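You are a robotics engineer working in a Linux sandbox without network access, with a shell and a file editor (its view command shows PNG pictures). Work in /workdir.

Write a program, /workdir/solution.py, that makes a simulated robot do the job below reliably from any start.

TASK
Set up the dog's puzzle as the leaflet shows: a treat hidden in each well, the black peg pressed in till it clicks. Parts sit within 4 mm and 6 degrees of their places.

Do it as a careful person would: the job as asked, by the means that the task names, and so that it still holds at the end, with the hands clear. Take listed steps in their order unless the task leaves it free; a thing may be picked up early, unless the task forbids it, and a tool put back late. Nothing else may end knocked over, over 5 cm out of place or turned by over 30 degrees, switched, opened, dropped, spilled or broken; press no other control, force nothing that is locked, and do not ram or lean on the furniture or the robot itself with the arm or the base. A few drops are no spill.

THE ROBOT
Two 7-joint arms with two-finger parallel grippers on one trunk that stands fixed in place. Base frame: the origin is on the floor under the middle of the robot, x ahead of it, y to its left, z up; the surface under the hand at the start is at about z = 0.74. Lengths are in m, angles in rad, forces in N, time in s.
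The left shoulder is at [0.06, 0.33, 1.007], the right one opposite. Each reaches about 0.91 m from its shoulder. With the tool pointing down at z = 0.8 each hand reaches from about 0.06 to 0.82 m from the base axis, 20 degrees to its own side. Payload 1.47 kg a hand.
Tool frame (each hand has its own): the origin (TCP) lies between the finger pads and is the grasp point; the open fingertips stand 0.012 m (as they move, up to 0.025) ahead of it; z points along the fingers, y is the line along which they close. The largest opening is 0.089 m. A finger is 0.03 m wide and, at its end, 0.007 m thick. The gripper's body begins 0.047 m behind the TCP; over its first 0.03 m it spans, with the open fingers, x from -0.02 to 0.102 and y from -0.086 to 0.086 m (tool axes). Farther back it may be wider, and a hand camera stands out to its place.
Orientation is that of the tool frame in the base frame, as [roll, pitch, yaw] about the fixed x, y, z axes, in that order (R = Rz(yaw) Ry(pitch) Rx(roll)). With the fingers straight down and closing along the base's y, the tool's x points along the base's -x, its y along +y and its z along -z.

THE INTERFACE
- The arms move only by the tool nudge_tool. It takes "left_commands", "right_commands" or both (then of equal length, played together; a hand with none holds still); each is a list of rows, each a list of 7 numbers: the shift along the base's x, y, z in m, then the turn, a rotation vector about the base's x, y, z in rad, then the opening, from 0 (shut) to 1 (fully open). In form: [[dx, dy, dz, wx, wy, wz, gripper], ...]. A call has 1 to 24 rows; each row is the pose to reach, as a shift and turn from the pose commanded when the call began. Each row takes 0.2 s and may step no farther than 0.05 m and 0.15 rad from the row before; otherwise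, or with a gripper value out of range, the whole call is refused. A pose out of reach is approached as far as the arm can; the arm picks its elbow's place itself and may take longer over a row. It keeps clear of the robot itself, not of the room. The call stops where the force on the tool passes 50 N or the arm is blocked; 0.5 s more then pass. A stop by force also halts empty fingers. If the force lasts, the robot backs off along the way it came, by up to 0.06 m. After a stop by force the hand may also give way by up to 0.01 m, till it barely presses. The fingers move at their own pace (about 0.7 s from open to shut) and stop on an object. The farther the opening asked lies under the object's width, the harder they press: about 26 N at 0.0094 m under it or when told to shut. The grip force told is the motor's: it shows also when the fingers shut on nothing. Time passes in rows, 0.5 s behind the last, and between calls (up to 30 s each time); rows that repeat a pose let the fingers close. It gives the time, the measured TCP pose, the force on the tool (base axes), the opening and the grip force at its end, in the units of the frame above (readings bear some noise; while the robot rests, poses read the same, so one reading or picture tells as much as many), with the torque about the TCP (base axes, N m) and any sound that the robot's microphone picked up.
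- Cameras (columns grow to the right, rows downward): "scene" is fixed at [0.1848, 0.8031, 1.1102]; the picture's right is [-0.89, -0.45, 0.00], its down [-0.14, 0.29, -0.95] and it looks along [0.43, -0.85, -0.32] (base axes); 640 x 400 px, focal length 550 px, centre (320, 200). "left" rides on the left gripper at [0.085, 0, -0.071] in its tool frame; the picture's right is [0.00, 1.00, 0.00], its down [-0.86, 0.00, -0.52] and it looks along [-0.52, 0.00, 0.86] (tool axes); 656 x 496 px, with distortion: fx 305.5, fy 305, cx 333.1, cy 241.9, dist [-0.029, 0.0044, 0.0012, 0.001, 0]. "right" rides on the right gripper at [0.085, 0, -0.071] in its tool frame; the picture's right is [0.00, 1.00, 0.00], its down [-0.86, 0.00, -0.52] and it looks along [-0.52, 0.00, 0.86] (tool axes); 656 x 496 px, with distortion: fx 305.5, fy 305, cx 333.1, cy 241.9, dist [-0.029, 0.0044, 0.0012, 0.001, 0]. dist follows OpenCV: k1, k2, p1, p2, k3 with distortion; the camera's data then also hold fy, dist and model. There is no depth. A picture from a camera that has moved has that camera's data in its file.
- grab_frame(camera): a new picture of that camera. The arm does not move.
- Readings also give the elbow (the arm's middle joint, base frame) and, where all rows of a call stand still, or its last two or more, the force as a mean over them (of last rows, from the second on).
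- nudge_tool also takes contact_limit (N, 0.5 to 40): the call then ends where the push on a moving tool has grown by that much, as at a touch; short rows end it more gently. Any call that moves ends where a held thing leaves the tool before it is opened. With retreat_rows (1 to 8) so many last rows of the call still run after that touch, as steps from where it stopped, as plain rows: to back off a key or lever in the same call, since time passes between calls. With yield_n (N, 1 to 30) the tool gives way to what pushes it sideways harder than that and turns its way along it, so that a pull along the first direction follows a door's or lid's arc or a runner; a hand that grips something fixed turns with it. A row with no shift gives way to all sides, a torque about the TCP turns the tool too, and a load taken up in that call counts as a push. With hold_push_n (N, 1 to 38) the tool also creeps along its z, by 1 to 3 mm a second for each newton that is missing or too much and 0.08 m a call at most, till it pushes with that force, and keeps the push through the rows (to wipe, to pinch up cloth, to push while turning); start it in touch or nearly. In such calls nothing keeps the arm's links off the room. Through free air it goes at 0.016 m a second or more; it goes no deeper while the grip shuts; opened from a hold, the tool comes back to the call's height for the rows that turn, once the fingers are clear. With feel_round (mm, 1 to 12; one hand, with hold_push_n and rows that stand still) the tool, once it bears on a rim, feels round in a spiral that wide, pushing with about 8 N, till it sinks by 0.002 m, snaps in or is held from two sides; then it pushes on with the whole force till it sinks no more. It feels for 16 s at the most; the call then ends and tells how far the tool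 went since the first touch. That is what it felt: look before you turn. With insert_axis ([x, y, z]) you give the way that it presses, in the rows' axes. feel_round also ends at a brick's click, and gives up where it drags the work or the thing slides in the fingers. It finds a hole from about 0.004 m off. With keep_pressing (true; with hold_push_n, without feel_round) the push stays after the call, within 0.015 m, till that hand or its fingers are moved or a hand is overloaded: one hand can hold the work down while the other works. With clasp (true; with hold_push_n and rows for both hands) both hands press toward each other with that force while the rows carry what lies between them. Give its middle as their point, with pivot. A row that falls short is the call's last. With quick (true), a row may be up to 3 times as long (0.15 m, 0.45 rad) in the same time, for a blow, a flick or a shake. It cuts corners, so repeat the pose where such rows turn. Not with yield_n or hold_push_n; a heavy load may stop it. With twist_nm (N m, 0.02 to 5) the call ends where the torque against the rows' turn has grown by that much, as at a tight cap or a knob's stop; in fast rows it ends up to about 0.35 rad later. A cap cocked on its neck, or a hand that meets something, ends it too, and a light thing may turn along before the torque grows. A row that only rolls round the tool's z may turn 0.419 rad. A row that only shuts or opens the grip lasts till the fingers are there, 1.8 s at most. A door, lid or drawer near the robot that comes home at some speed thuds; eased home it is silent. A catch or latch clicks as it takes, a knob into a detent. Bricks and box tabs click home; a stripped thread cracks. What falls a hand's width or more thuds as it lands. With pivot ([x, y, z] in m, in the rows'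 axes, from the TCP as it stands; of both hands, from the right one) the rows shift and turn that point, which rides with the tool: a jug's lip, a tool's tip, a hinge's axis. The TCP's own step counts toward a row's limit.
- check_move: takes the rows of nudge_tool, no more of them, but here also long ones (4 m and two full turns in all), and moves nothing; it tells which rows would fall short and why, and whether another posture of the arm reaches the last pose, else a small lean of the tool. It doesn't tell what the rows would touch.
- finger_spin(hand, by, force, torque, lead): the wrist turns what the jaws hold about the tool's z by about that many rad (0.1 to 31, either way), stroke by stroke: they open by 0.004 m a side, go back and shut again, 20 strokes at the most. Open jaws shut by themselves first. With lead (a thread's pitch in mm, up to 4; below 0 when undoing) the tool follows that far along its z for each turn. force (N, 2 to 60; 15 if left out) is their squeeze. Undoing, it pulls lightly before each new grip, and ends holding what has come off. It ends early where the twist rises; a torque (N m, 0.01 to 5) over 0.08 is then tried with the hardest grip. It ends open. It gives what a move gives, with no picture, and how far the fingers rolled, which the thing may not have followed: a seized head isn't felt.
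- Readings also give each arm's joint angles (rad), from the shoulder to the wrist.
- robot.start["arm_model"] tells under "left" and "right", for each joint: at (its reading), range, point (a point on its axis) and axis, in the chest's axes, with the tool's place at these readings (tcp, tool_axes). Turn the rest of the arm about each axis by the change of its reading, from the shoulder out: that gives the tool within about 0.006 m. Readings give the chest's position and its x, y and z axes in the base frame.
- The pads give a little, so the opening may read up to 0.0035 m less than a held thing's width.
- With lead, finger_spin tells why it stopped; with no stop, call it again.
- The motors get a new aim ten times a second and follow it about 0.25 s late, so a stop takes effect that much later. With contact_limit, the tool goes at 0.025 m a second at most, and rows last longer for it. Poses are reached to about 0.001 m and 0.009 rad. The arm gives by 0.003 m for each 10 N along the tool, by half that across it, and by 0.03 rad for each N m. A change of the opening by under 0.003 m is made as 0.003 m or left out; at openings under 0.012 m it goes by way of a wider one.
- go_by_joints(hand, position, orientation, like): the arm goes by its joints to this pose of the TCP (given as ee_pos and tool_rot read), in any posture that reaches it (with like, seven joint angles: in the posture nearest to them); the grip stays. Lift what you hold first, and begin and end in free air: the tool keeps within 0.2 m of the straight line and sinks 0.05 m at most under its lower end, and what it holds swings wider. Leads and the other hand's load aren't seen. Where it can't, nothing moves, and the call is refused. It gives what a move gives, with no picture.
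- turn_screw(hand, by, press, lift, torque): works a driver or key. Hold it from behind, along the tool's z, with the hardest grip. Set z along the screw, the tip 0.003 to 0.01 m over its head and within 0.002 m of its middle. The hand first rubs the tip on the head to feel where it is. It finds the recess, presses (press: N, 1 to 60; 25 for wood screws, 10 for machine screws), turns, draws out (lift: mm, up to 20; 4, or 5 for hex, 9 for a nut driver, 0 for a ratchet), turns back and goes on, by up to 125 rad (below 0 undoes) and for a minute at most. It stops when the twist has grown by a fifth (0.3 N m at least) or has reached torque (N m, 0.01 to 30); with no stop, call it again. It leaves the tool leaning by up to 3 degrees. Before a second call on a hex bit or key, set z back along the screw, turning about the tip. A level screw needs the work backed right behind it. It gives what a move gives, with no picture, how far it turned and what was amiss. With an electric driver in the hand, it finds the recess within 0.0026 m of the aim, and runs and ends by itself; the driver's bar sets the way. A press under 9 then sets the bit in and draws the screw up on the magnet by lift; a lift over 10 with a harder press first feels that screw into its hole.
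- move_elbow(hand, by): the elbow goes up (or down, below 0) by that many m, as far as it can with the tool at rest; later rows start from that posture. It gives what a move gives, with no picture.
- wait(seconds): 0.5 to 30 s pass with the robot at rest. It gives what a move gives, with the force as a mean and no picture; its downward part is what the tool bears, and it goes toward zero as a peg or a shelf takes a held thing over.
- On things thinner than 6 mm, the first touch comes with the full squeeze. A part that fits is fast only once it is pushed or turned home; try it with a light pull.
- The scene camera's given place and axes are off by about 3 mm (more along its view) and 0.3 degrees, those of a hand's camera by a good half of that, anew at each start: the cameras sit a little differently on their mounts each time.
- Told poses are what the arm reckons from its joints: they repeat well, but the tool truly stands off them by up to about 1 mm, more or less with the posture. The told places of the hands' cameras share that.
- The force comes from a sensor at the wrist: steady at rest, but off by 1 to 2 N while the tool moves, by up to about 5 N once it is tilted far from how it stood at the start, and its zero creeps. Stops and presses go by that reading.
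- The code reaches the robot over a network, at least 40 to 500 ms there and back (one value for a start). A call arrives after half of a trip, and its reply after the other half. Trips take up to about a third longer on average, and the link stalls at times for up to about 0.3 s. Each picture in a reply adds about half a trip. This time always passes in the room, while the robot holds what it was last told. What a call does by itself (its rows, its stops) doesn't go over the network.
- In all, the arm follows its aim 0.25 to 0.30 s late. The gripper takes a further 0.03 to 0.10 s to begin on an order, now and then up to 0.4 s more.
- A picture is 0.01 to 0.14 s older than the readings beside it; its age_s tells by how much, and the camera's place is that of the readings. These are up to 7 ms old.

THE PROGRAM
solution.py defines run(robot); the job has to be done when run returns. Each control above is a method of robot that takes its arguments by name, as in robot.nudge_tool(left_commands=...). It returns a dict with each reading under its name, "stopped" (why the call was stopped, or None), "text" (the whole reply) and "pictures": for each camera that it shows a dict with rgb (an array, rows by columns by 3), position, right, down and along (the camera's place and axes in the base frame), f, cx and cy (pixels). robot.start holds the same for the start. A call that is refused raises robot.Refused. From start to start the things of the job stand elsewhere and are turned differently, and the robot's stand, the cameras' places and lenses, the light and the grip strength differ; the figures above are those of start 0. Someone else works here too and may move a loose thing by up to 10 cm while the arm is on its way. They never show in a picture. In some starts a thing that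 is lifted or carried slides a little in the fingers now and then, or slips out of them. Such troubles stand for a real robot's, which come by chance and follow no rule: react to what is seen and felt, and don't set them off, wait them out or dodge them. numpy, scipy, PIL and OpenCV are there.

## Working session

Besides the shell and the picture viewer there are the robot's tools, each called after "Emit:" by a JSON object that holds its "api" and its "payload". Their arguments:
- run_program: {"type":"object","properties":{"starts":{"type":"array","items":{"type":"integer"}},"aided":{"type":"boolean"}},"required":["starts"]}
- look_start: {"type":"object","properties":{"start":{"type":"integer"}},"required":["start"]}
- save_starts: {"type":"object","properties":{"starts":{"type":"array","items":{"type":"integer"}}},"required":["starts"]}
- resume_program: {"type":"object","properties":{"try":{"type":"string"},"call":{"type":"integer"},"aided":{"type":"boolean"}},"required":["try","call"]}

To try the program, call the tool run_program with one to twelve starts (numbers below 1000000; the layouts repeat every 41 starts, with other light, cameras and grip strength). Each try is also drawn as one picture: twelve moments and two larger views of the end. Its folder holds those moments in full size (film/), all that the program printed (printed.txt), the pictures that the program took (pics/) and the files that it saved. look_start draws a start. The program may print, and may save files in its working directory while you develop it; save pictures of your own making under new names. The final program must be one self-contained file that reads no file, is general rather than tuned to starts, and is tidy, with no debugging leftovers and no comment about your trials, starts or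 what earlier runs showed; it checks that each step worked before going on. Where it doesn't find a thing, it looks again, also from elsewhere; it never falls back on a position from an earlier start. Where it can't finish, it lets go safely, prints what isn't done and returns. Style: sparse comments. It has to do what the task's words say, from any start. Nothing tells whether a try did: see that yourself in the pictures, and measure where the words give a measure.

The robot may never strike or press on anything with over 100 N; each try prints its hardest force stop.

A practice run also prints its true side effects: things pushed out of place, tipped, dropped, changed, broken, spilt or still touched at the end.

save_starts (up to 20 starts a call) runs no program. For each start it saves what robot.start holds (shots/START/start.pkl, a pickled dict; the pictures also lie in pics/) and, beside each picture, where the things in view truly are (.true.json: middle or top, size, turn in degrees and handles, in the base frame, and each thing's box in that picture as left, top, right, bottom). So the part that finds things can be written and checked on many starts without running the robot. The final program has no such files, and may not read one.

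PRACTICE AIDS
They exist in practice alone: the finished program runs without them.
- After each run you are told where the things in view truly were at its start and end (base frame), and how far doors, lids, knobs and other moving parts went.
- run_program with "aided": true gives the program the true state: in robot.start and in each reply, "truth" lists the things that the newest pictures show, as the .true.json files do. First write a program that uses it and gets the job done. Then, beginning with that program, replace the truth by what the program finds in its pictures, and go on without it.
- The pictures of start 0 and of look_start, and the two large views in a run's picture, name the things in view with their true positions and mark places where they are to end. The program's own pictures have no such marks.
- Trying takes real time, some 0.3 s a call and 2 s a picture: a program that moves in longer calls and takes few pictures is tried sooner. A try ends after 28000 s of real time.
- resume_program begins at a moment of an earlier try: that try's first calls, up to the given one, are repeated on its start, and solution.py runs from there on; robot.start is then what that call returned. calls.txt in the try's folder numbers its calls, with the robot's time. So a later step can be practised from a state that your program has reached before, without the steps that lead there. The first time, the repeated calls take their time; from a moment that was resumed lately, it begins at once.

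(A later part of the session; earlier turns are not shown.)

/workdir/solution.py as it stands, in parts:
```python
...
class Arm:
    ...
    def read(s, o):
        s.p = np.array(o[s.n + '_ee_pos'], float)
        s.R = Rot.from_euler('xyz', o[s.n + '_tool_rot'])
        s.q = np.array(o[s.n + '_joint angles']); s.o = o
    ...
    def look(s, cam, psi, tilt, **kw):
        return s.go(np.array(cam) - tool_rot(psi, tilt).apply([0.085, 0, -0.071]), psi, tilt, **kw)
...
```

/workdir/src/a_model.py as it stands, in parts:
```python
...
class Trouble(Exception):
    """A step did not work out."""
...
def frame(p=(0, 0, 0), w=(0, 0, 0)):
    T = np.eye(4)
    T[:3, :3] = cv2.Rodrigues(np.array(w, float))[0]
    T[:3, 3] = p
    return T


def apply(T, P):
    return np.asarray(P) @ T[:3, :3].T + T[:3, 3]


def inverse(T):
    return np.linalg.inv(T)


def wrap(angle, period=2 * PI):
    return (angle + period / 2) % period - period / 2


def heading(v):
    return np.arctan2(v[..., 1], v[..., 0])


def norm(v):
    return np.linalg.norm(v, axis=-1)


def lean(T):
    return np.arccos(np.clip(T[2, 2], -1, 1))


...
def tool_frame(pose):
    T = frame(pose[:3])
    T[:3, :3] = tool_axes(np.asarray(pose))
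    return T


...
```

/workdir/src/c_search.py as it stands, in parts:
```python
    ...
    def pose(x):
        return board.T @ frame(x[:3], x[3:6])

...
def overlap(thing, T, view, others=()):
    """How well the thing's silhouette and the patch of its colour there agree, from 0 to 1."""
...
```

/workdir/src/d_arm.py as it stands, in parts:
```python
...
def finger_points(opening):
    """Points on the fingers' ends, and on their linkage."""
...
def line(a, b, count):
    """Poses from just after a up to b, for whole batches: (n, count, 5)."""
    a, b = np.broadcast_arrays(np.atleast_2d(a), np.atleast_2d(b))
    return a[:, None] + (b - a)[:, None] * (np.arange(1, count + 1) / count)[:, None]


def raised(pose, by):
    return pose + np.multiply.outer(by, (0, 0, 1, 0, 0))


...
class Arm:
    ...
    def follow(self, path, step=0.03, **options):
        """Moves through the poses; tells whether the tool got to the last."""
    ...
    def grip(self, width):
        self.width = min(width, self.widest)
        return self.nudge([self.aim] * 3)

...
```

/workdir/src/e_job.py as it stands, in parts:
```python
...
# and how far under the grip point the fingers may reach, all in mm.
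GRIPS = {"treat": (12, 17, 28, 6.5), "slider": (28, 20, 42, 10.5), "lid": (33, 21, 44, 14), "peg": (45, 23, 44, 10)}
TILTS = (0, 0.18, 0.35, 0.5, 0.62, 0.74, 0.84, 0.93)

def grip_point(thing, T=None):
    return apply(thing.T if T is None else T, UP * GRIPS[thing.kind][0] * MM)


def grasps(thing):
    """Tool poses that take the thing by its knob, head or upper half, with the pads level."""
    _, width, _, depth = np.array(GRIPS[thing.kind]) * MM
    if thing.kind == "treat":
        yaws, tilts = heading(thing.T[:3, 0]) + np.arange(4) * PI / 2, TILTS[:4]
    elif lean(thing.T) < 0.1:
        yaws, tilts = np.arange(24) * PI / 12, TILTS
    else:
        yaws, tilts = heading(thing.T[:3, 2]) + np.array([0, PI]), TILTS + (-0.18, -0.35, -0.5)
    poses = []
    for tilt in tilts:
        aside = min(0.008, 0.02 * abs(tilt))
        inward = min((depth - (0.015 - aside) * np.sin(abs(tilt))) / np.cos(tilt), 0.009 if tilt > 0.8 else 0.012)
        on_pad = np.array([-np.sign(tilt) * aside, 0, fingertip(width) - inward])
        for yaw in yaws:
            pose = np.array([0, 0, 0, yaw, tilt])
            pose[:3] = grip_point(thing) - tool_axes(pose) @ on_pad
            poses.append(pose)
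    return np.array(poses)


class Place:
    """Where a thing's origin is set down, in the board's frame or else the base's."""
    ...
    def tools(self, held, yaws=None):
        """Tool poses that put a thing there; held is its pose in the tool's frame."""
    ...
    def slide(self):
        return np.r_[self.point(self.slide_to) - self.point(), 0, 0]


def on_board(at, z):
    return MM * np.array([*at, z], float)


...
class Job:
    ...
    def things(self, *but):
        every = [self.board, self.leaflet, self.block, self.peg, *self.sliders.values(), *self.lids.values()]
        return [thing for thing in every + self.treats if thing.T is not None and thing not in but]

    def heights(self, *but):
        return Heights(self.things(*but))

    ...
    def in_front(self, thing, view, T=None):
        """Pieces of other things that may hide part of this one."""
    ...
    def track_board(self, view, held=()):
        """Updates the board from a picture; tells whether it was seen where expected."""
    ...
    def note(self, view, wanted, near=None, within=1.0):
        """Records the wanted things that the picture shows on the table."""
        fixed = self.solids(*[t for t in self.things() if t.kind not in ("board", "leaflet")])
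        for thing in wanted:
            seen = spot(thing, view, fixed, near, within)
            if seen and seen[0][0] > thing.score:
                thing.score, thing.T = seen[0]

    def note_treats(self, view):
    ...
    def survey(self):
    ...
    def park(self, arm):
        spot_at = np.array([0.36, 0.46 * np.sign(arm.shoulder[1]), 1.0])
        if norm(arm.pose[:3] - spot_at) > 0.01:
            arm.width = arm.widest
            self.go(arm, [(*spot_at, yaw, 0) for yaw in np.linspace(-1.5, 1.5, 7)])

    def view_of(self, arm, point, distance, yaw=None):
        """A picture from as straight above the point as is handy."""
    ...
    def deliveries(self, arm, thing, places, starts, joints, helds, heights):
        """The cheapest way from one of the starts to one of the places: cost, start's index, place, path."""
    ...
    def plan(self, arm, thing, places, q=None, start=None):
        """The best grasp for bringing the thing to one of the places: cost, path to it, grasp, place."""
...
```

View /workdir/start0/pics/000_scene.png

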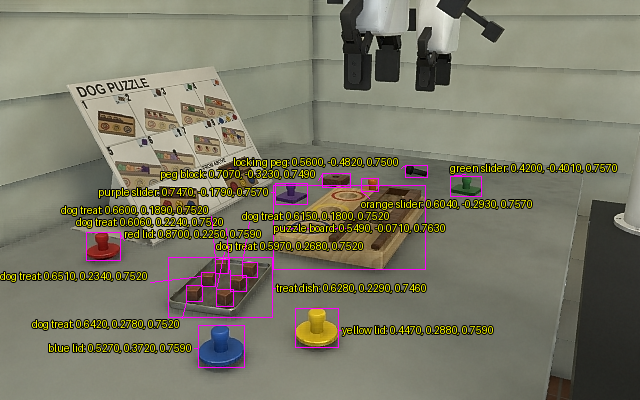

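View /workdir/start0/pics/000_right.png

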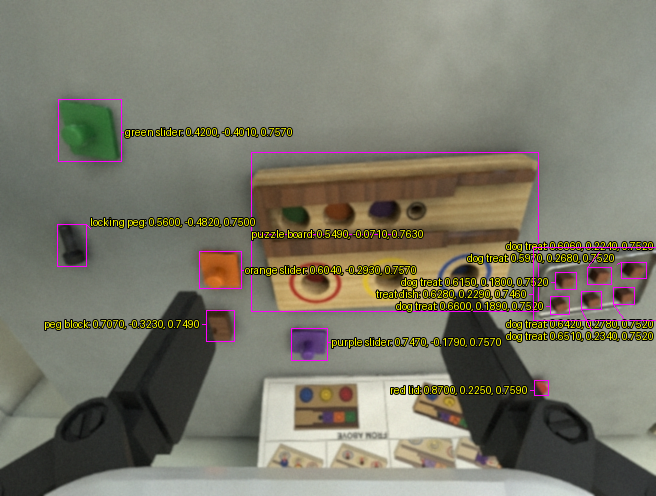

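```bash
cd /workdir; ls runs/005_start0/pics runs/004_start0/pics runs/003_start0/pics | head -120; tail -30 runs/005_start0/printed.txt | cut -c1-400; cat tools/cam.py
```

```text
runs/003_start0/pics:
000_left.json
000_left.png
000_right.json
000_right.png
000_scene.json
000_scene.png
003_right.json
003_right.png
006_right.json
006_right.png
008_right.json
008_right.png
010_right.json
010_right.png
013_right.json
013_right.png
015_right.json
015_right.png
018_right.json
018_right.png
020_right.json
020_right.png
022_right.json
022_right.png
025_right.json
025_right.png
028_right.json
028_right.png
030_right.json
030_right.png
033_right.json
033_right.png
035_right.json
035_right.png
037_right.json
037_right.png
040_left.json
040_left.png
042_left.json
042_left.png
044_left.json
044_left.png

runs/004_start0/pics:
000_left.json
000_left.png
000_right.json
000_right.png
000_scene.json
000_scene.png
003_left.json
003_left.png
010_left.json
010_left.png
011_scene.json
011_scene.png
013_left.json
013_left.png
015_left.json
015_left.png
018_left.json
018_left.png
019_scene.json
019_scene.png
021_left.json
021_left.png
023_left.json
023_left.png
026_left.json
026_left.png
028_left.json
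028_left.png
029_scene.json
029_scene.png
031_left.json
031_left.png
033_left.json
033_left.png
036_left.json
036_left.png
038_left.json
038_left.png
039_scene.json
039_scene.png
041_left.json
041_left.png

runs/005_start0/pics:
000_left.json
000_left.png
000_right.json
000_right.png
000_scene.json
000_scene.png
005_right.json
005_right.png
011_right.json
011_right.png
016_right.json
016_right.png
019_right.json
019_right.png
022_right.json
022_right.png
025_right.json
025_right.png
030_right.json
030_right.png
033_right.json
033_right.png
036_right.json
036_right.png
right [ 0.5789 -0.4915  0.7709] 2.6 -0.55 err [ 0.1 -0.  -0.6] [-0.001  0.008  0.001] F [0.1, 0.3, -0.1] op 0.0888 0.1 None q [ 0.195  0.517 -0.579  2.328 -0.644 -0.201 -2.182] el [0.2449, -0.3229, 1.24] t 14.8
right [ 0.579  -0.4915  0.8703] 2.6 -0.55 err [-0.3 -0.1  0.3] [ 0.004 -0.002 -0.   ] F [0.5, 0.2, 0.0] op 0.0888 0.0 None q [-0.021  0.173 -0.326  2.36  -0.602  0.094 -2.339] el [0.159, -0.349, 1.2871] t 16.7
right [ 0.42  -0.401  0.88 ] 1.41 0 err [ 0.7  0.2 -0.2] [-0.002  0.007 -0.001] F [0.0, 0.0, 0.1] op 0.0888 0.0 None q [ 0.182 -0.225 -0.372  2.532 -0.115  0.829 -1.511] el [0.046, -0.3519, 1.304] t 19.8
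right [ 0.42  -0.401  0.79 ] 1.41 0 err [-1.4 -0.2 -0.5] [-0.001 -0.005  0.   ] F [-0.1, 0.2, -0.1] op 0.0888 0.1 None q [ 0.201  0.014 -0.396  2.628  0.01   0.496 -1.613] el [0.1149, -0.3389, 1.2988] t 21.4
right [ 0.42  -0.401  0.79 ] -0.16 0 err [0.6 0.2 0.1] [-0.    -0.005  0.   ] F [0.0, 0.1, -0.2] op 0.0888 0.1 None q [ 0.202  0.017 -0.394  2.621  0.014  0.499 -0.042] el [0.1161, -0.339, 1.2989] t 25.2
right [ 0.56  -0.482  0.85 ] 0 0.0 err [ 0.5 -0.3  0.5] [-0.004  0.002  0.   ] F [-0.1, 0.1, 0.3] op 0.0888 0.1 None q [ 0.061  0.339 -0.38   1.986  0.161  0.846 -0.408] el [0.2039, -0.3411, 1.267] t 27.5
right [ 0.56  -0.482  0.79 ] -0.26 0.0 err [-0.6  0.  -0.4] [ 0.001 -0.002  0.   ] F [0.1, 0.3, 0.2] op 0.0888 0.3 None q [ 0.096  0.463 -0.41   2.023  0.279  0.707 -0.23 ] el [0.2351, -0.3341, 1.2481] t 28.8
right [ 0.56  -0.482  0.79 ] 1.3 0.0 err [0.5 0.  0.4] [-0.005 -0.     0.   ] F [-0.1, 0.1, 0.1] op 0.0888 0.0 None q [-0.185  0.429 -0.112  2.026  0.065  0.688 -1.637] el [0.2249, -0.3669, 1.252] t 32.5
right [ 0.56  -0.482  0.86 ] 1.3 0.0 err [-0.3 -0.1  0.3] [ 0.003  0.003 -0.001] F [0.0, 0.2, 0.1] op 0.0888 0.0 None q [-0.187  0.302 -0.115  1.979  0.047  0.866 -1.627] el [0.193, -0.3609, 1.271] t 34.1
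right [ 0.707 -0.323  0.86 ] 1.3 0.2 err [ 0.1  0.5 -0.4] [ 0.    -0.004  0.001] F [0.0, 0.1, 0.6] op 0.0888 0.0 None q [-0.047  0.672  0.     1.422  0.23   1.011 -1.468] el [0.283, -0.341, 1.2039] t 36.4
right [ 0.6909 -0.358   0.7971] 1.3 0.3 err [-0.3 -0.8 -0.8] [-0.002 -0.001  0.002] F [0.1, -0.1, 0.4] op 0.0888 0.1 None q [-0.176  0.716  0.059  1.55   0.339  0.862 -1.655] el [0.289, -0.3682, 1.1939] t 37.7
right [ 0.5  -0.07  0.88] 1.64 0.0 err [0.3 0.6 0.8] [-0.     0.004 -0.005] F [0.0, 0.1, 0.3] op 0.0888 0.0 None q [ 0.368  0.239  0.175  2.004 -0.051  0.906 -1.065] el [0.1679, -0.278, 1.279] t 40.9
right [0.504 0.05  0.815] 1.64 0.0 err [-0.1 -0.2 -0.3] [-0.     0.002  0.004] F [0.0, 0.2, 0.4] op 0.0888 0.0 None q [ 0.536  0.567  0.201  1.728 -0.141  0.862 -0.845] el [0.2269, -0.219, 1.227] t 42.7
right [0.504 0.05  0.83 ] 1.64 -0.55 err [ 0.4  0.  -7.6] [ 0.271  0.02  -0.004] F [-0.2, 0.2, -0.1] op 0.0888 0.2 None q [ 0.094  1.023  1.094  1.412 -1.019  1.52  -0.354] el [0.3172, -0.2591, 1.139] t 45.4
Traceback (most recent call last):
  File "solution.py", line 61, in run
    R.go([0.504, 0.03, 0.80], 1.64, -0.55); R.pic()
    ~~~~^^^^^^^^^^^^^^^^^^^^^^^^^^^^^^^^^^
  File "solution.py", line 27, in go
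    out = s.r.nudge_tool(**{s.n + '_commands': rows}, **kw)
Refused: row 1 steps farther than a row can; nothing moved
import numpy as np, cv2, json
def load(path):
    d=json.load(open(path+'.json')); d['rgb']=cv2.imread(path+'.png')[:,:,::-1].copy()
    for k in ('position','right','down','along'): d[k]=np.array(d[k])
    return d
def proj(p,P):
    P=np.asarray(P,float)
    Q=(P-p['position'])@np.array([p['right'],p['down'],p['along']]).T
    x,y=Q[...,0]/Q[...,2],Q[...,1]/Q[...,2]
    k1,k2,p1,p2,k3=p.get('dist',[0]*5)
    r=x*x+y*y; g=1+r*(k1+r*(k2+r*k3))
    return np.stack([(x*g+2*p1*x*y+p2*(r+2*x*x))*p['f']+p['cx'],(y*g+p1*(r+2*y*y)+2*p2*x*y)*p.get('fy',p['f'])+p['cy']],-1)
def ray(p,uv):
    K=np.array([[p['f'],0,p['cx']],[0,p.get('fy',p['f']),p['cy']],[0,0,1]])
    n=cv2.undistortPoints(np.asarray(uv,float).reshape(-1,1,2),K,np.array(p.get('dist',[0]*5),float)).reshape(-1,2)
    return n[:,:1]*p['right']+n[:,1:]*p['down']+p['along']
def tri(obs):
    A=np.zeros((3,3));b=np.zeros(3)
    for p,uv in obs:
        d=ray(p,[uv])[0];d/=np.linalg.norm(d);M=np.eye(3)-np.outer(d,d);A+=M;b+=M@p['position']
    X=np.linalg.solve(A,b)
    return X,[np.round(proj(p,X)-uv,1) for p,uv in obs]
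def rect(p,c,yaw,z,hx,hy,res,grid=0.01):
    xs=np.arange(-hx,hx,res); ys=np.arange(hy,-hy,-res)
    X,Y=np.meshgrid(xs,ys); cs,sn=np.cos(yaw),np.sin(yaw)
    P=np.stack([c[0]+cs*X-sn*Y,c[1]+sn*X+cs*Y,0*X+z],-1)
    uv=proj(p,P).astype(np.float32)
    im=cv2.remap(p['rgb'][:,:,::-1],uv[...,0],uv[...,1],cv2.INTER_CUBIC)
    if grid:
        o=im.copy()
        for k in range(-30,31):
            u=int(round((k*grid+hx)/res)); v=int(round((hy-k*grid)/res))
            col=(255,255,0) if k%5==0 else (255,255,255)
            cv2.line(o,(u,0),(u,5000),col,1); cv2.line(o,(0,v),(5000,v),col,1)
        im=cv2.addWeighted(im,.75,o,.25,0)
    return im
```

```bash
cd /workdir; python -c "
import cv2,numpy as np,glob
fs=sorted(glob.glob('runs/004_start0/pics/0[0-4]*_left.png'))[1:13]
ims=[cv2.resize(cv2.imread(f),(492,372)) for f in fs]
for f,i in zip(fs,ims): cv2.putText(i,f[-12:-4],(5,20),0,.6,(255,255,255),2)
cv2.imwrite('view/a.png',np.vstack([np.hstack(ims[i:i+4]) for i in range(0,12,4)]))
fs=sorted(glob.glob('runs/005_start0/pics/0[0-4]*_right.png'))[1:10]
ims=[cv2.resize(cv2.imread(f),(492,372)) for f in fs]
for f,i in zip(fs,ims): cv2.putText(i,f[-13:-4],(5,20),0,.6,(255,255,255),2)
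cv2.imwrite('view/b.png',np.vstack([np.hstack(ims[i:i+3]) for i in range(0,9,3)]))
"
```

```text
(no output)
```

View /workdir/view/a.png

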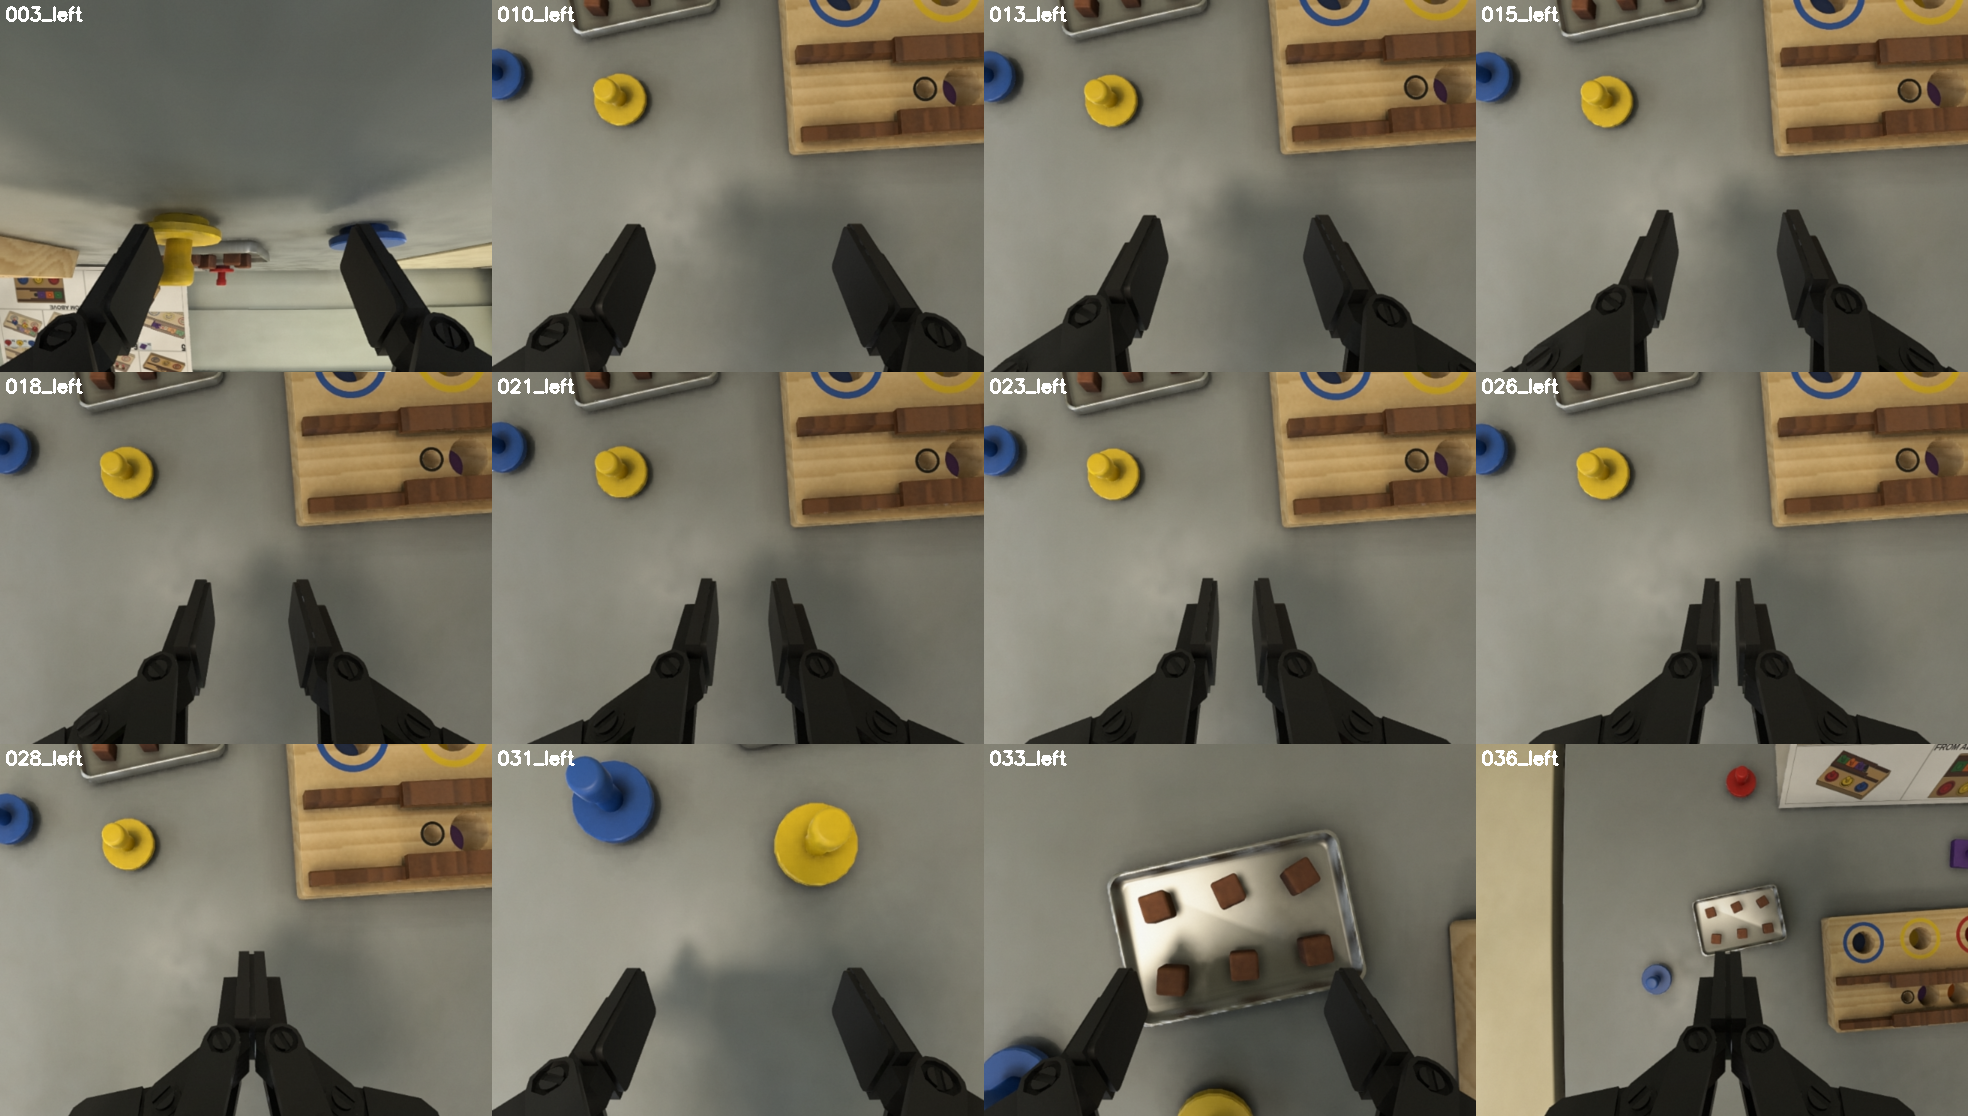

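View /workdir/view/b.png

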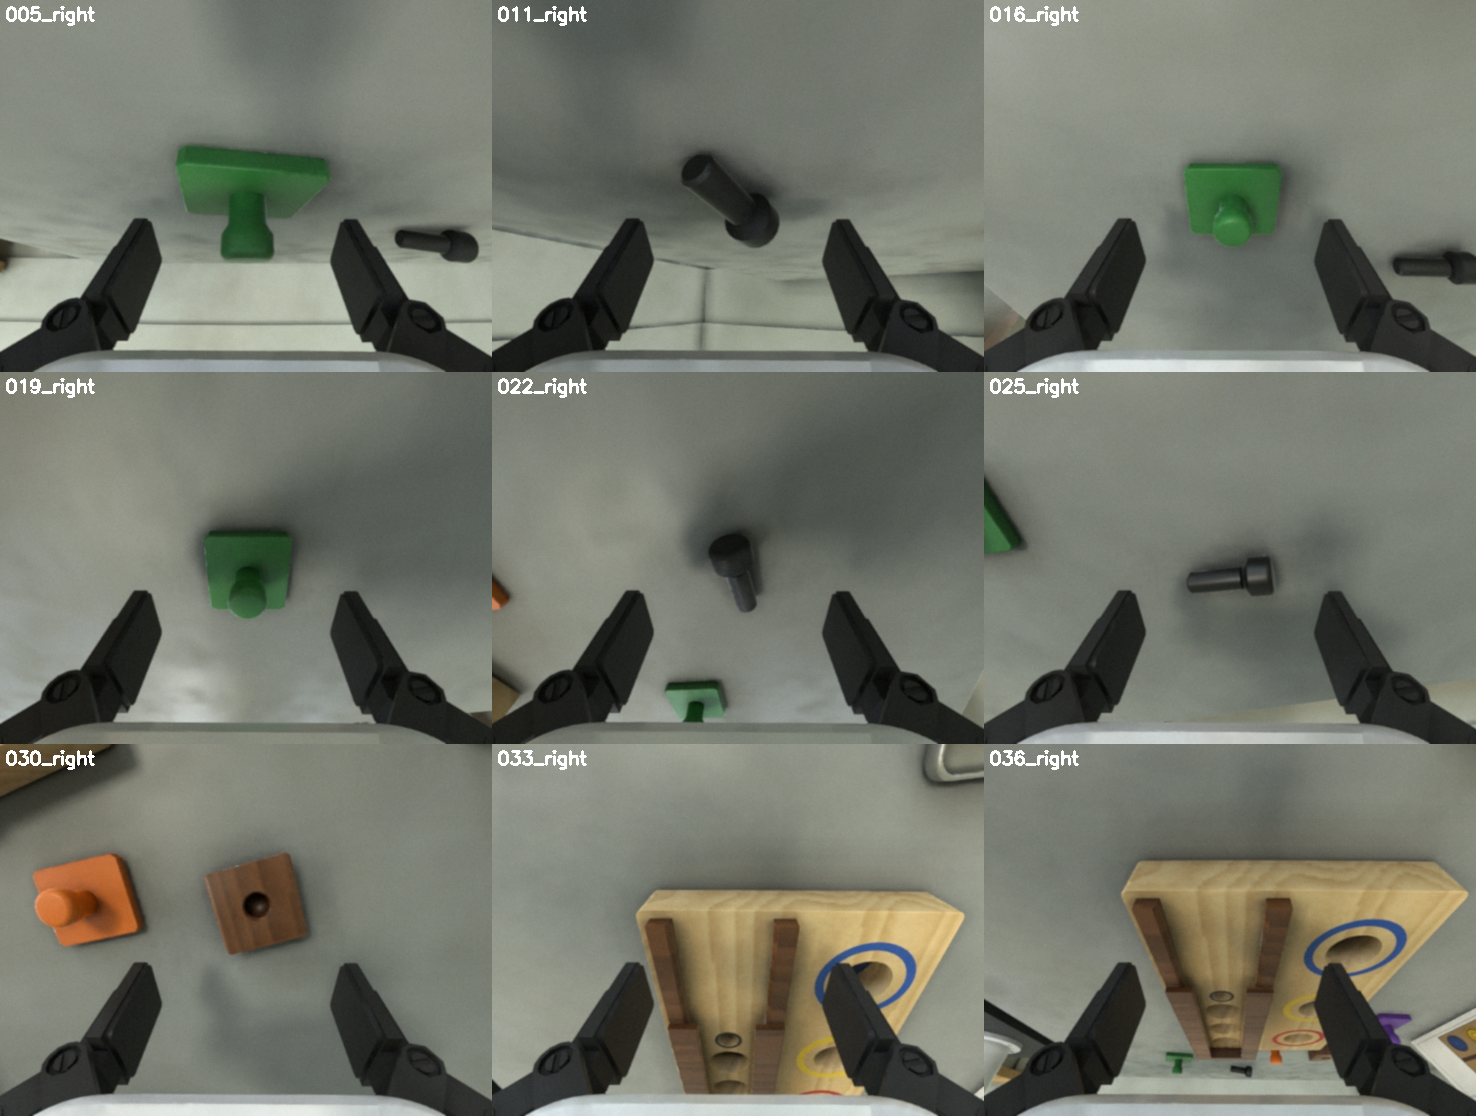

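```bash
cd /workdir; cat > src/f_hands.py <<'EOF'

    # ------------------------------------------------------------ taking and setting down

    def sight(self, thing, views, spread=FLAT):
        """Updates a loose thing from close pictures; tells whether it shows about where expected."""
        others = self.in_front(thing, views[-1])
        about = frame(thing.centre)
        turns = {"slider": (0, PI / 2), "peg": (0, PI), "treat": (0, PI / 4)}.get(thing.kind, (0,))
        tries = [fit(thing, about @ frame(w=UP * turn) @ inverse(about) @ thing.T, views, spread,
                     (12, 8, 5, 3, 3), others) for turn in turns]
        score, T = max(((share * overlap(thing, T, views[-1], others), T) for T, share, _ in tries),
                       key=lambda pair: pair[0])
        if score > SURE[thing.kind]:
            thing.T = T
        return score > SURE[thing.kind]

    def search(self, arm, thing):
        was, thing.T, thing.score = thing.centre, None, 0.0
        for distance in (0.25, 0.4):
            view = self.view_of(arm, was, distance)
            if thing.kind == "treat":
                self.note_treats(view)
                return
            self.note(view, [thing])
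            if thing.T is not None:
                return
        raise Trouble("the %s was not found" % thing.name)

    def same_grasp(self, thing, grasp):
        poses = grasps(thing, grasp[3])
        poses[:, 3] = grasp[3] + wrap(poses[:, 3] - grasp[3])
        return poses[norm(poses[:, 3:] - grasp[3:]).argmin()]

    def take(self, arm, thing, places):
        """Picks the thing up; returns its pose in the tool's frame."""
        _, width, opening, _ = np.array(GRIPS[thing.kind]) * MM
        self.park(arm.other)
        for _ in range(5):
            cost, path, grasp, _ = self.plan(arm, thing, places)
            if path is None:
                raise Trouble("no way to bring the %s" % thing.name)
            arm.width = opening
            if not arm.follow(path):
                raise Trouble("the %s hand was held up" % arm.side)
            views = [arm.look()]
            if not self.sight(thing, views):
                self.search(arm, thing)
                continue
            better = self.same_grasp(thing, grasp)
            if norm(better[:3] - grasp[:3]) > 0.015 or abs(better[3] - grasp[3]) > 0.3:
                continue
            top = apply(thing.T, thing.points)[:, 2].max()
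            tips = apply(tool_frame(better), finger_points(opening)[0])[:, 2].min()
            arm.follow([raised(better, path[-1, 2] - better[2]), raised(better, top + 0.008 - tips)])
            views.append(arm.look())
            if not self.sight(thing, views, UNSURE_LEVEL if thing.kind == "treat" else FLAT):
                arm.follow([path[-1]])
                self.search(arm, thing)
                continue
            grasp = self.same_grasp(thing, better)
            arm.follow([raised(grasp, arm.pose[2] - grasp[2])])
            if not arm.follow([grasp], 0.003, contact_limit=5):
                arm.follow([raised(arm.pose, 0.06)])
                continue
            arm.grip(0)
            if abs(arm.opening - width + 0.001) > 0.004:
                arm.grip(opening)
                arm.follow([raised(arm.pose, 0.06)])
                continue
            held = inverse(arm.tool) @ thing.T
            held = frame((0, -grip_point(thing, held)[1], 0)) @ held
            arm.follow([raised(arm.pose, 0.012)], 0.006)
            arm.follow([raised(arm.pose, path[-1, 2] - arm.pose[2])], 0.02)
            return held
        raise Trouble("the %s could not be picked up" % thing.name)

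    def in_hand(self, thing, held, view):
        """The held thing's pose in the tool's frame, corrected by a picture."""
        spread = {"slider": (0.002, 0.0005, 0.002, 0.005, 0.02, 0.02), "lid": (0.002, 0.0005, 0.002, 0.005, 0.02, 0.001),
                  "peg": (0.001, 0.0005, 0.001, 0.005, 0.02, 0.005), "treat": (0.001, 0.0002, 0.001, 0.002, 0.02, 0.002)}
        T, share, count = fit(thing, view.tool @ held, [view], spread[thing.kind], (12, 8, 5, 3, 3), (), view.tool[:3, :3])
        return inverse(view.tool) @ T if share > 0.5 else held

    def set_down(self, arm, thing, held, places):
        held = self.in_hand(thing, held, arm.look())
        cost, _, owners, paths = self.deliveries(arm, thing, places, arm.pose[None], arm.q[None], [held],
                                                 self.heights(thing))
        if not np.isfinite(cost).any():
            raise Trouble("no way to bring the %s" % thing.name)
        place, path = owners[cost.argmin()], paths[cost.argmin()]
        if not arm.follow(path[:20]):
            raise Trouble("the %s hand was held up" % arm.side)
        goal = path[-1]

        def aim():
            nonlocal held, goal
            view = arm.look()
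            held = self.in_hand(thing, held, view)
            thing.T = arm.tool @ held
            self.track_board(view)
            goal = place.tools(held, goal[3:4])[0]

        aim()
        hover = HOVER[thing.kind] * MM
        arm.follow([raised(goal, arm.pose[2] - goal[2]), raised(goal, hover)], 0.015)
        for _ in range(4):
            aim()
            arm.follow([raised(goal, hover)])
            arm.follow([goal], 0.0015, contact_limit=4)
            if arm.pose[2] - goal[2] < 0.002:
                break
            arm.follow([raised(arm.pose, goal[2] + hover - arm.pose[2])], 0.005)
        else:
            raise Trouble("the %s would not go in" % thing.name)
        if place.slide_to is not None:
            arm.look()
            for part in line(goal, goal + place.slide(), 4)[0]:
                arm.follow([raised(part, 0.0005)], 0.004, contact_limit=6)
        thing.T = arm.tool @ held
        arm.grip((GRIPS[thing.kind][1] + 6) * MM)
        arm.follow([raised(arm.pose, 0.02)], 0.005)
        arm.follow([raised(arm.pose, 0.06)])
        return place

    def put(self, arm, thing, place, final):
        self.set_down(arm, thing, self.take(arm, thing, [place]), [place])
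        view = arm.look()
        self.track_board(view)
        if thing.kind == "treat":
            self.treats.remove(thing)
        else:
            self.sight(thing, [view])
            self.seated[thing] = inverse(self.board.T) @ thing.T

    def fill(self, well):
        treat = min((t for t in self.treats if t.T is not None), key=lambda t: norm(t.centre - self.board.centre))
        self.put(self.left, treat, Place(on_board(well, FLOOR - 6), self.board, PI / 2), None)

    def work(self):
        self.survey()
        for well in CHANNEL_WELLS.values():
            self.fill(well)
        for colour, well in CHANNEL_WELLS.items():
            self.put(self.right, self.sliders[colour],
                     Place(on_board(BAY, FLOOR), self.board, PI, on_board(well, FLOOR)), None)
        for well in ROUND_WELLS.values():
            self.fill(well)
        for colour, well in ROUND_WELLS.items():
            self.put(self.left, self.lids[colour], Place(on_board(well, FLOOR - 7), self.board), None)


def run(robot):
    Job(robot).work()
EOF
python - <<'EOF'
import re
p='/workdir/src/e_job.py'; s=open(p).read()
s=s.replace('''GRIPS = {"treat": (12, 17, 28, 6.5),''','''GRIPS = {"treat": (12.5, 17, 28, 4.5),''')
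s=s.replace('''TILTS = (''','''HOVER = {"treat": 16, "slider": 13, "lid": 12, "peg": 16}
SURE = {"treat": 0.4, "slider": 0.5, "lid": 0.5, "peg": 0.3}
UNSURE_LEVEL = (0.02, 0.02, 0.005, 0, 0, 0.5)
TILTS = (''')
s=s.replace("def grasps(thing):","def grasps(thing, yaw=0.0):").replace("np.arange(24) * PI / 12, TILTS","yaw + np.arange(24) * PI / 12, TILTS")
open(p,'w').write(s)
EOF
cat > src/z_dev.py <<'EOF'


# ======== dev tail
import time as _time, sys as _sys, pickle as _pickle
np.set_printoptions(precision=2, suppress=True, linewidth=220)
class _Spy:
    def __init__(s, r):
        s.r, s.start, s.Refused, s.n, s.truth, s.t = r, r.start, r.Refused, 0, r.start.get('truth'), 0
    def __getattr__(s, name):
        def call(**k):
            f = _sys._getframe(1); chain = []
            while f and len(chain) < 4:
                if not f.f_code.co_name.startswith(('<', '_')): chain.append('%s:%d' % (f.f_code.co_name, f.f_lineno))
                f = f.f_back
            s.n += 1
            o = getattr(s.r, name)(**k)
            if o.get('truth'): s.truth = o['truth']
            side = k.get('hand') or k.get('camera') or ('left' if 'left_commands' in k else 'right')
            opts = {a: b for a, b in k.items() if not a.endswith('commands') and a not in ('position', 'orientation', 'like')}
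            if name == 'grab_frame': print('#%d look %s %s' % (s.n, side, chain[1:3]))
            else:
                extra = {a: b for a, b in o.items() if not a.startswith(('left_', 'right_', 'chest')) and a not in ('text', 'pictures', 'time', 'truth') and b}
                print('#%d t%.0f %s %s' % (s.n, o['time'], side[0], chain[2:3]), opts or '', np.array(o[side + '_ee_pos']) * 1000, 'F', o[side + '_force'], 'op %.1f' % (o[side + '_opening'] * 1000), o[side + '_grip_force'], extra or '')
                if extra: print('    TEXT', [l for l in o['text'].split('\n') if not l.startswith(('left_', 'right_', 'chest', 'time'))][:4])
            return o
        return call
_NAMES = {'board': 'puzzle board', 'treat': 'dog treat', 'peg': 'locking peg'}
def _cmp(thing, T=None):
    T = thing.T if T is None else T
    if T is None: return 'None'
    c = apply(T, thing.middle)
    out = '%s at %s yaw %.1f lean %.1f' % (thing.name, c * 1000, np.degrees(heading(T[:3, 0])), np.degrees(lean(T)))
    ts = [t for t in (_spy.truth or []) if t['name'] == _NAMES.get(thing.name, thing.name)]
    if ts:
        t = min(ts, key=lambda t: norm(c - t['centre']))
        out += ' | err %s yaw %s tilt %s' % ((c - t['centre']) * 1000, t['yaw'], t['tilt'])
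    return out
def _after(name, show):
    f = getattr(Job, name)
    def _g(self, *a, **k):
        r = f(self, *a, **k); print('   ', name, show(self, r, *a)); return r
    setattr(Job, name, _g)
_fit = fit
def fit(thing, *a, **k):
    global _last
    r = _fit(thing, *a, **k); _last = '(%.2f %d)' % r[1:]; return r
_after('sight', lambda J, r, thing, *a: '%s %s %s' % (r, _last, _cmp(thing)))
_after('in_hand', lambda J, r, thing, held, view: '%s grip %s->%s rot %s %s' % (_last, grip_point(thing, held) * 1000, grip_point(thing, r) * 1000, np.degrees(Rotation.from_matrix(r[:3, :3] @ held[:3, :3].T).as_rotvec()), _cmp(thing, view.tool @ r)))
_after('track_board', lambda J, r, *a: '%s %s %s' % (r, _last, _cmp(J.board)))
_after('calibrate', lambda J, r, arm: str(arm.mount * 1000))
_after('survey', lambda J, r: '\n      '.join(['%.2f ' % t.score + _cmp(t) for t in J.things()]))
_after('plan', lambda J, r, arm, thing, *a: '%s %s cost %.2f %s' % (arm.side, thing.name, r[0], r[2]))
_run = run
def run(robot):
    global _spy
    _spy = _Spy(robot); t0 = _time.time()
    try: _run(_spy)
    finally: print('real %.0f cpu %.0f' % (_time.time() - t0, _time.process_time()))
EOF
cat > tools/build.sh <<'EOF'
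#!/bin/bash
cd /workdir
if [ "$1" = final ]; then cat src/[a-y]_*.py > solution.py; else cat src/[a-z]_*.py > solution.py; fi
python -m py_compile solution.py && wc -l solution.py; rm -rf __pycache__
EOF
chmod +x tools/build.sh; tools/build.sh
```

```text
1147 solution.py
```

Emit:
{"api": "run_program", "payload": {"starts": [0], "aided": true}}

```text
start 0: the program crashed; ended at 216 s after 126 calls; force stops 0; side effects: dp slider green is still touched; picture: runs/006_start0/film.png
truly, at the start (base frame, m): puzzle board middle [0.549, -0.071, 0.763], turned 94.0 degrees; dog treat middle [0.597, 0.268, 0.752], turned -93.0 degrees; dog treat middle [0.606, 0.224, 0.752], turned -86.0 degrees; dog treat middle [0.615, 0.18, 0.752], turned -79.0 degrees; dog treat middle [0.642, 0.278, 0.752], turned -72.0 degrees; dog treat middle [0.651, 0.234, 0.752], turned -65.0 degrees; dog treat middle [0.66, 0.189, 0.752], turned -58.0 degrees; blue lid middle [0.527, 0.372, 0.759], turned 87.0 degrees; red lid middle [0.87, 0.225, 0.759], turned 50.0 degrees; yellow lid middle [0.447, 0.288, 0.759], turned -166.0 degrees; orange slider middle [0.604, -0.293, 0.757], turned -94.0 degrees; purple slider middle [0.747, -0.179, 0.757], turned 176.0 degrees; green slider middle [0.42, -0.401, 0.757], turned 81.0 degrees; locking peg middle [0.56, -0.482, 0.75], turned -106.0 degrees; treat dish middle [0.628, 0.229, 0.746], turned -78.0 degrees; peg block middle [0.707, -0.323, 0.749], turned -90.0 degrees
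truly, at the end (base frame, m): puzzle board middle [0.549, -0.071, 0.763], turned 94.0 degrees; dog treat middle [0.597, 0.268, 0.752], turned -93.0 degrees; dog treat middle [0.507, -0.083, 0.755], turned -86.0 degrees; dog treat middle [0.514, -0.184, 0.755], turned -86.0 degrees; dog treat middle [0.642, 0.278, 0.752], turned -72.0 degrees; dog treat middle [0.651, 0.234, 0.752], turned -65.0 degrees; dog treat middle [0.51, -0.133, 0.755], turned -86.0 degrees; blue lid middle [0.527, 0.372, 0.759], turned 87.0 degrees; red lid middle [0.87, 0.225, 0.759], turned 50.0 degrees; yellow lid middle [0.447, 0.288, 0.759], turned -166.0 degrees; orange slider middle [0.604, -0.293, 0.757], turned -94.0 degrees; purple slider middle [0.747, -0.179, 0.757], turned 176.0 degrees; green slider middle [0.496, 0.03, 0.801], turned 95.0 degrees; locking peg middle [0.56, -0.482, 0.75], turned -106.0 degrees; treat dish middle [0.628, 0.229, 0.746], turned -78.0 degrees; peg block middle [0.707, -0.323, 0.749], turned -90.0 degrees
8  29.86 801.95] yaw 93.9 lean 1.0 | err [ 1.78 -0.14  0.95] yaw 95.0 tilt 4
    track_board True (1.00 541) board at [549.57 -71.75 763.16] yaw 93.9 lean 0.1 | err [ 0.57 -0.75  0.16] yaw 94.0 tilt 0
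#124 t212 r ['set_down:1044']  [496.   28.9 825. ] F [-0.1, 0.9, -0.4] op 20.4 25.9 {"right joints allow a turn about the tool's z of": [4.712, -2.443]}
    TEXT ["right joints allow a turn about the tool's z of: [4.712, -2.443]"]
#125 t214 r ['set_down:1045'] {'contact_limit': 4} [495.7  29.1 815. ] F [-0.4, 0.8, 0.3] op 20.4 25.9 {'stopped': "stopped in row 10 (right hand): the force on the tool changed by as much as was asked; the commanded pose now lies on the row's line, as far along as the tool got", "right joints allow a turn about the tool's z of": [4.712, -2.443], 'stopped in row 10 (right hand)': "the force on the tool changed by as much as was asked; the commanded pose now lies on the row's line, as far along as the tool got"}
    TEXT ["right joints allow a turn about the tool's z of: [4.712, -2.443]", "stopped in row 10 (right hand): the force on the tool changed by as much as was asked; the commanded pose now lies on the row's line, as far along as the tool got"]
#126 t216 r ['set_down:1048']  [495.9  28.9 825.4] F [0.0, 0.9, -0.1] op 20.4 25.3 {"right joints allow a turn about the tool's z of": [4.712, -2.443]}
    TEXT ["right joints allow a turn about the tool's z of: [4.712, -2.443]"]
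real 360 cpu 9
Traceback (most recent call last):
  File "solution.py", line 1146, in run
    try: _run(_spy)
         ~~~~^^^^^^
  File "solution.py", line 1089, in run
    Job(robot).work()
    ~~~~~~~~~~~~~~~^^
  File "solution.py", line 1080, in work
    self.put(self.right, self.sliders[colour],
    ~~~~~~~~^^^^^^^^^^^^^^^^^^^^^^^^^^^^^^^^^^
  File "solution.py", line 1062, in put
    self.set_down(arm, thing, self.take(arm, thing, [place]), [place])
    ~~~~~~~~~~~~~^^^^^^^^^^^^^^^^^^^^^^^^^^^^^^^^^^^^^^^^^^^^^^^^^^^^^
  File "solution.py", line 1050, in set_down
    raise Trouble("the %s would not go in" % thing.name)
<run_path>.Trouble: the green slider would not go in
```

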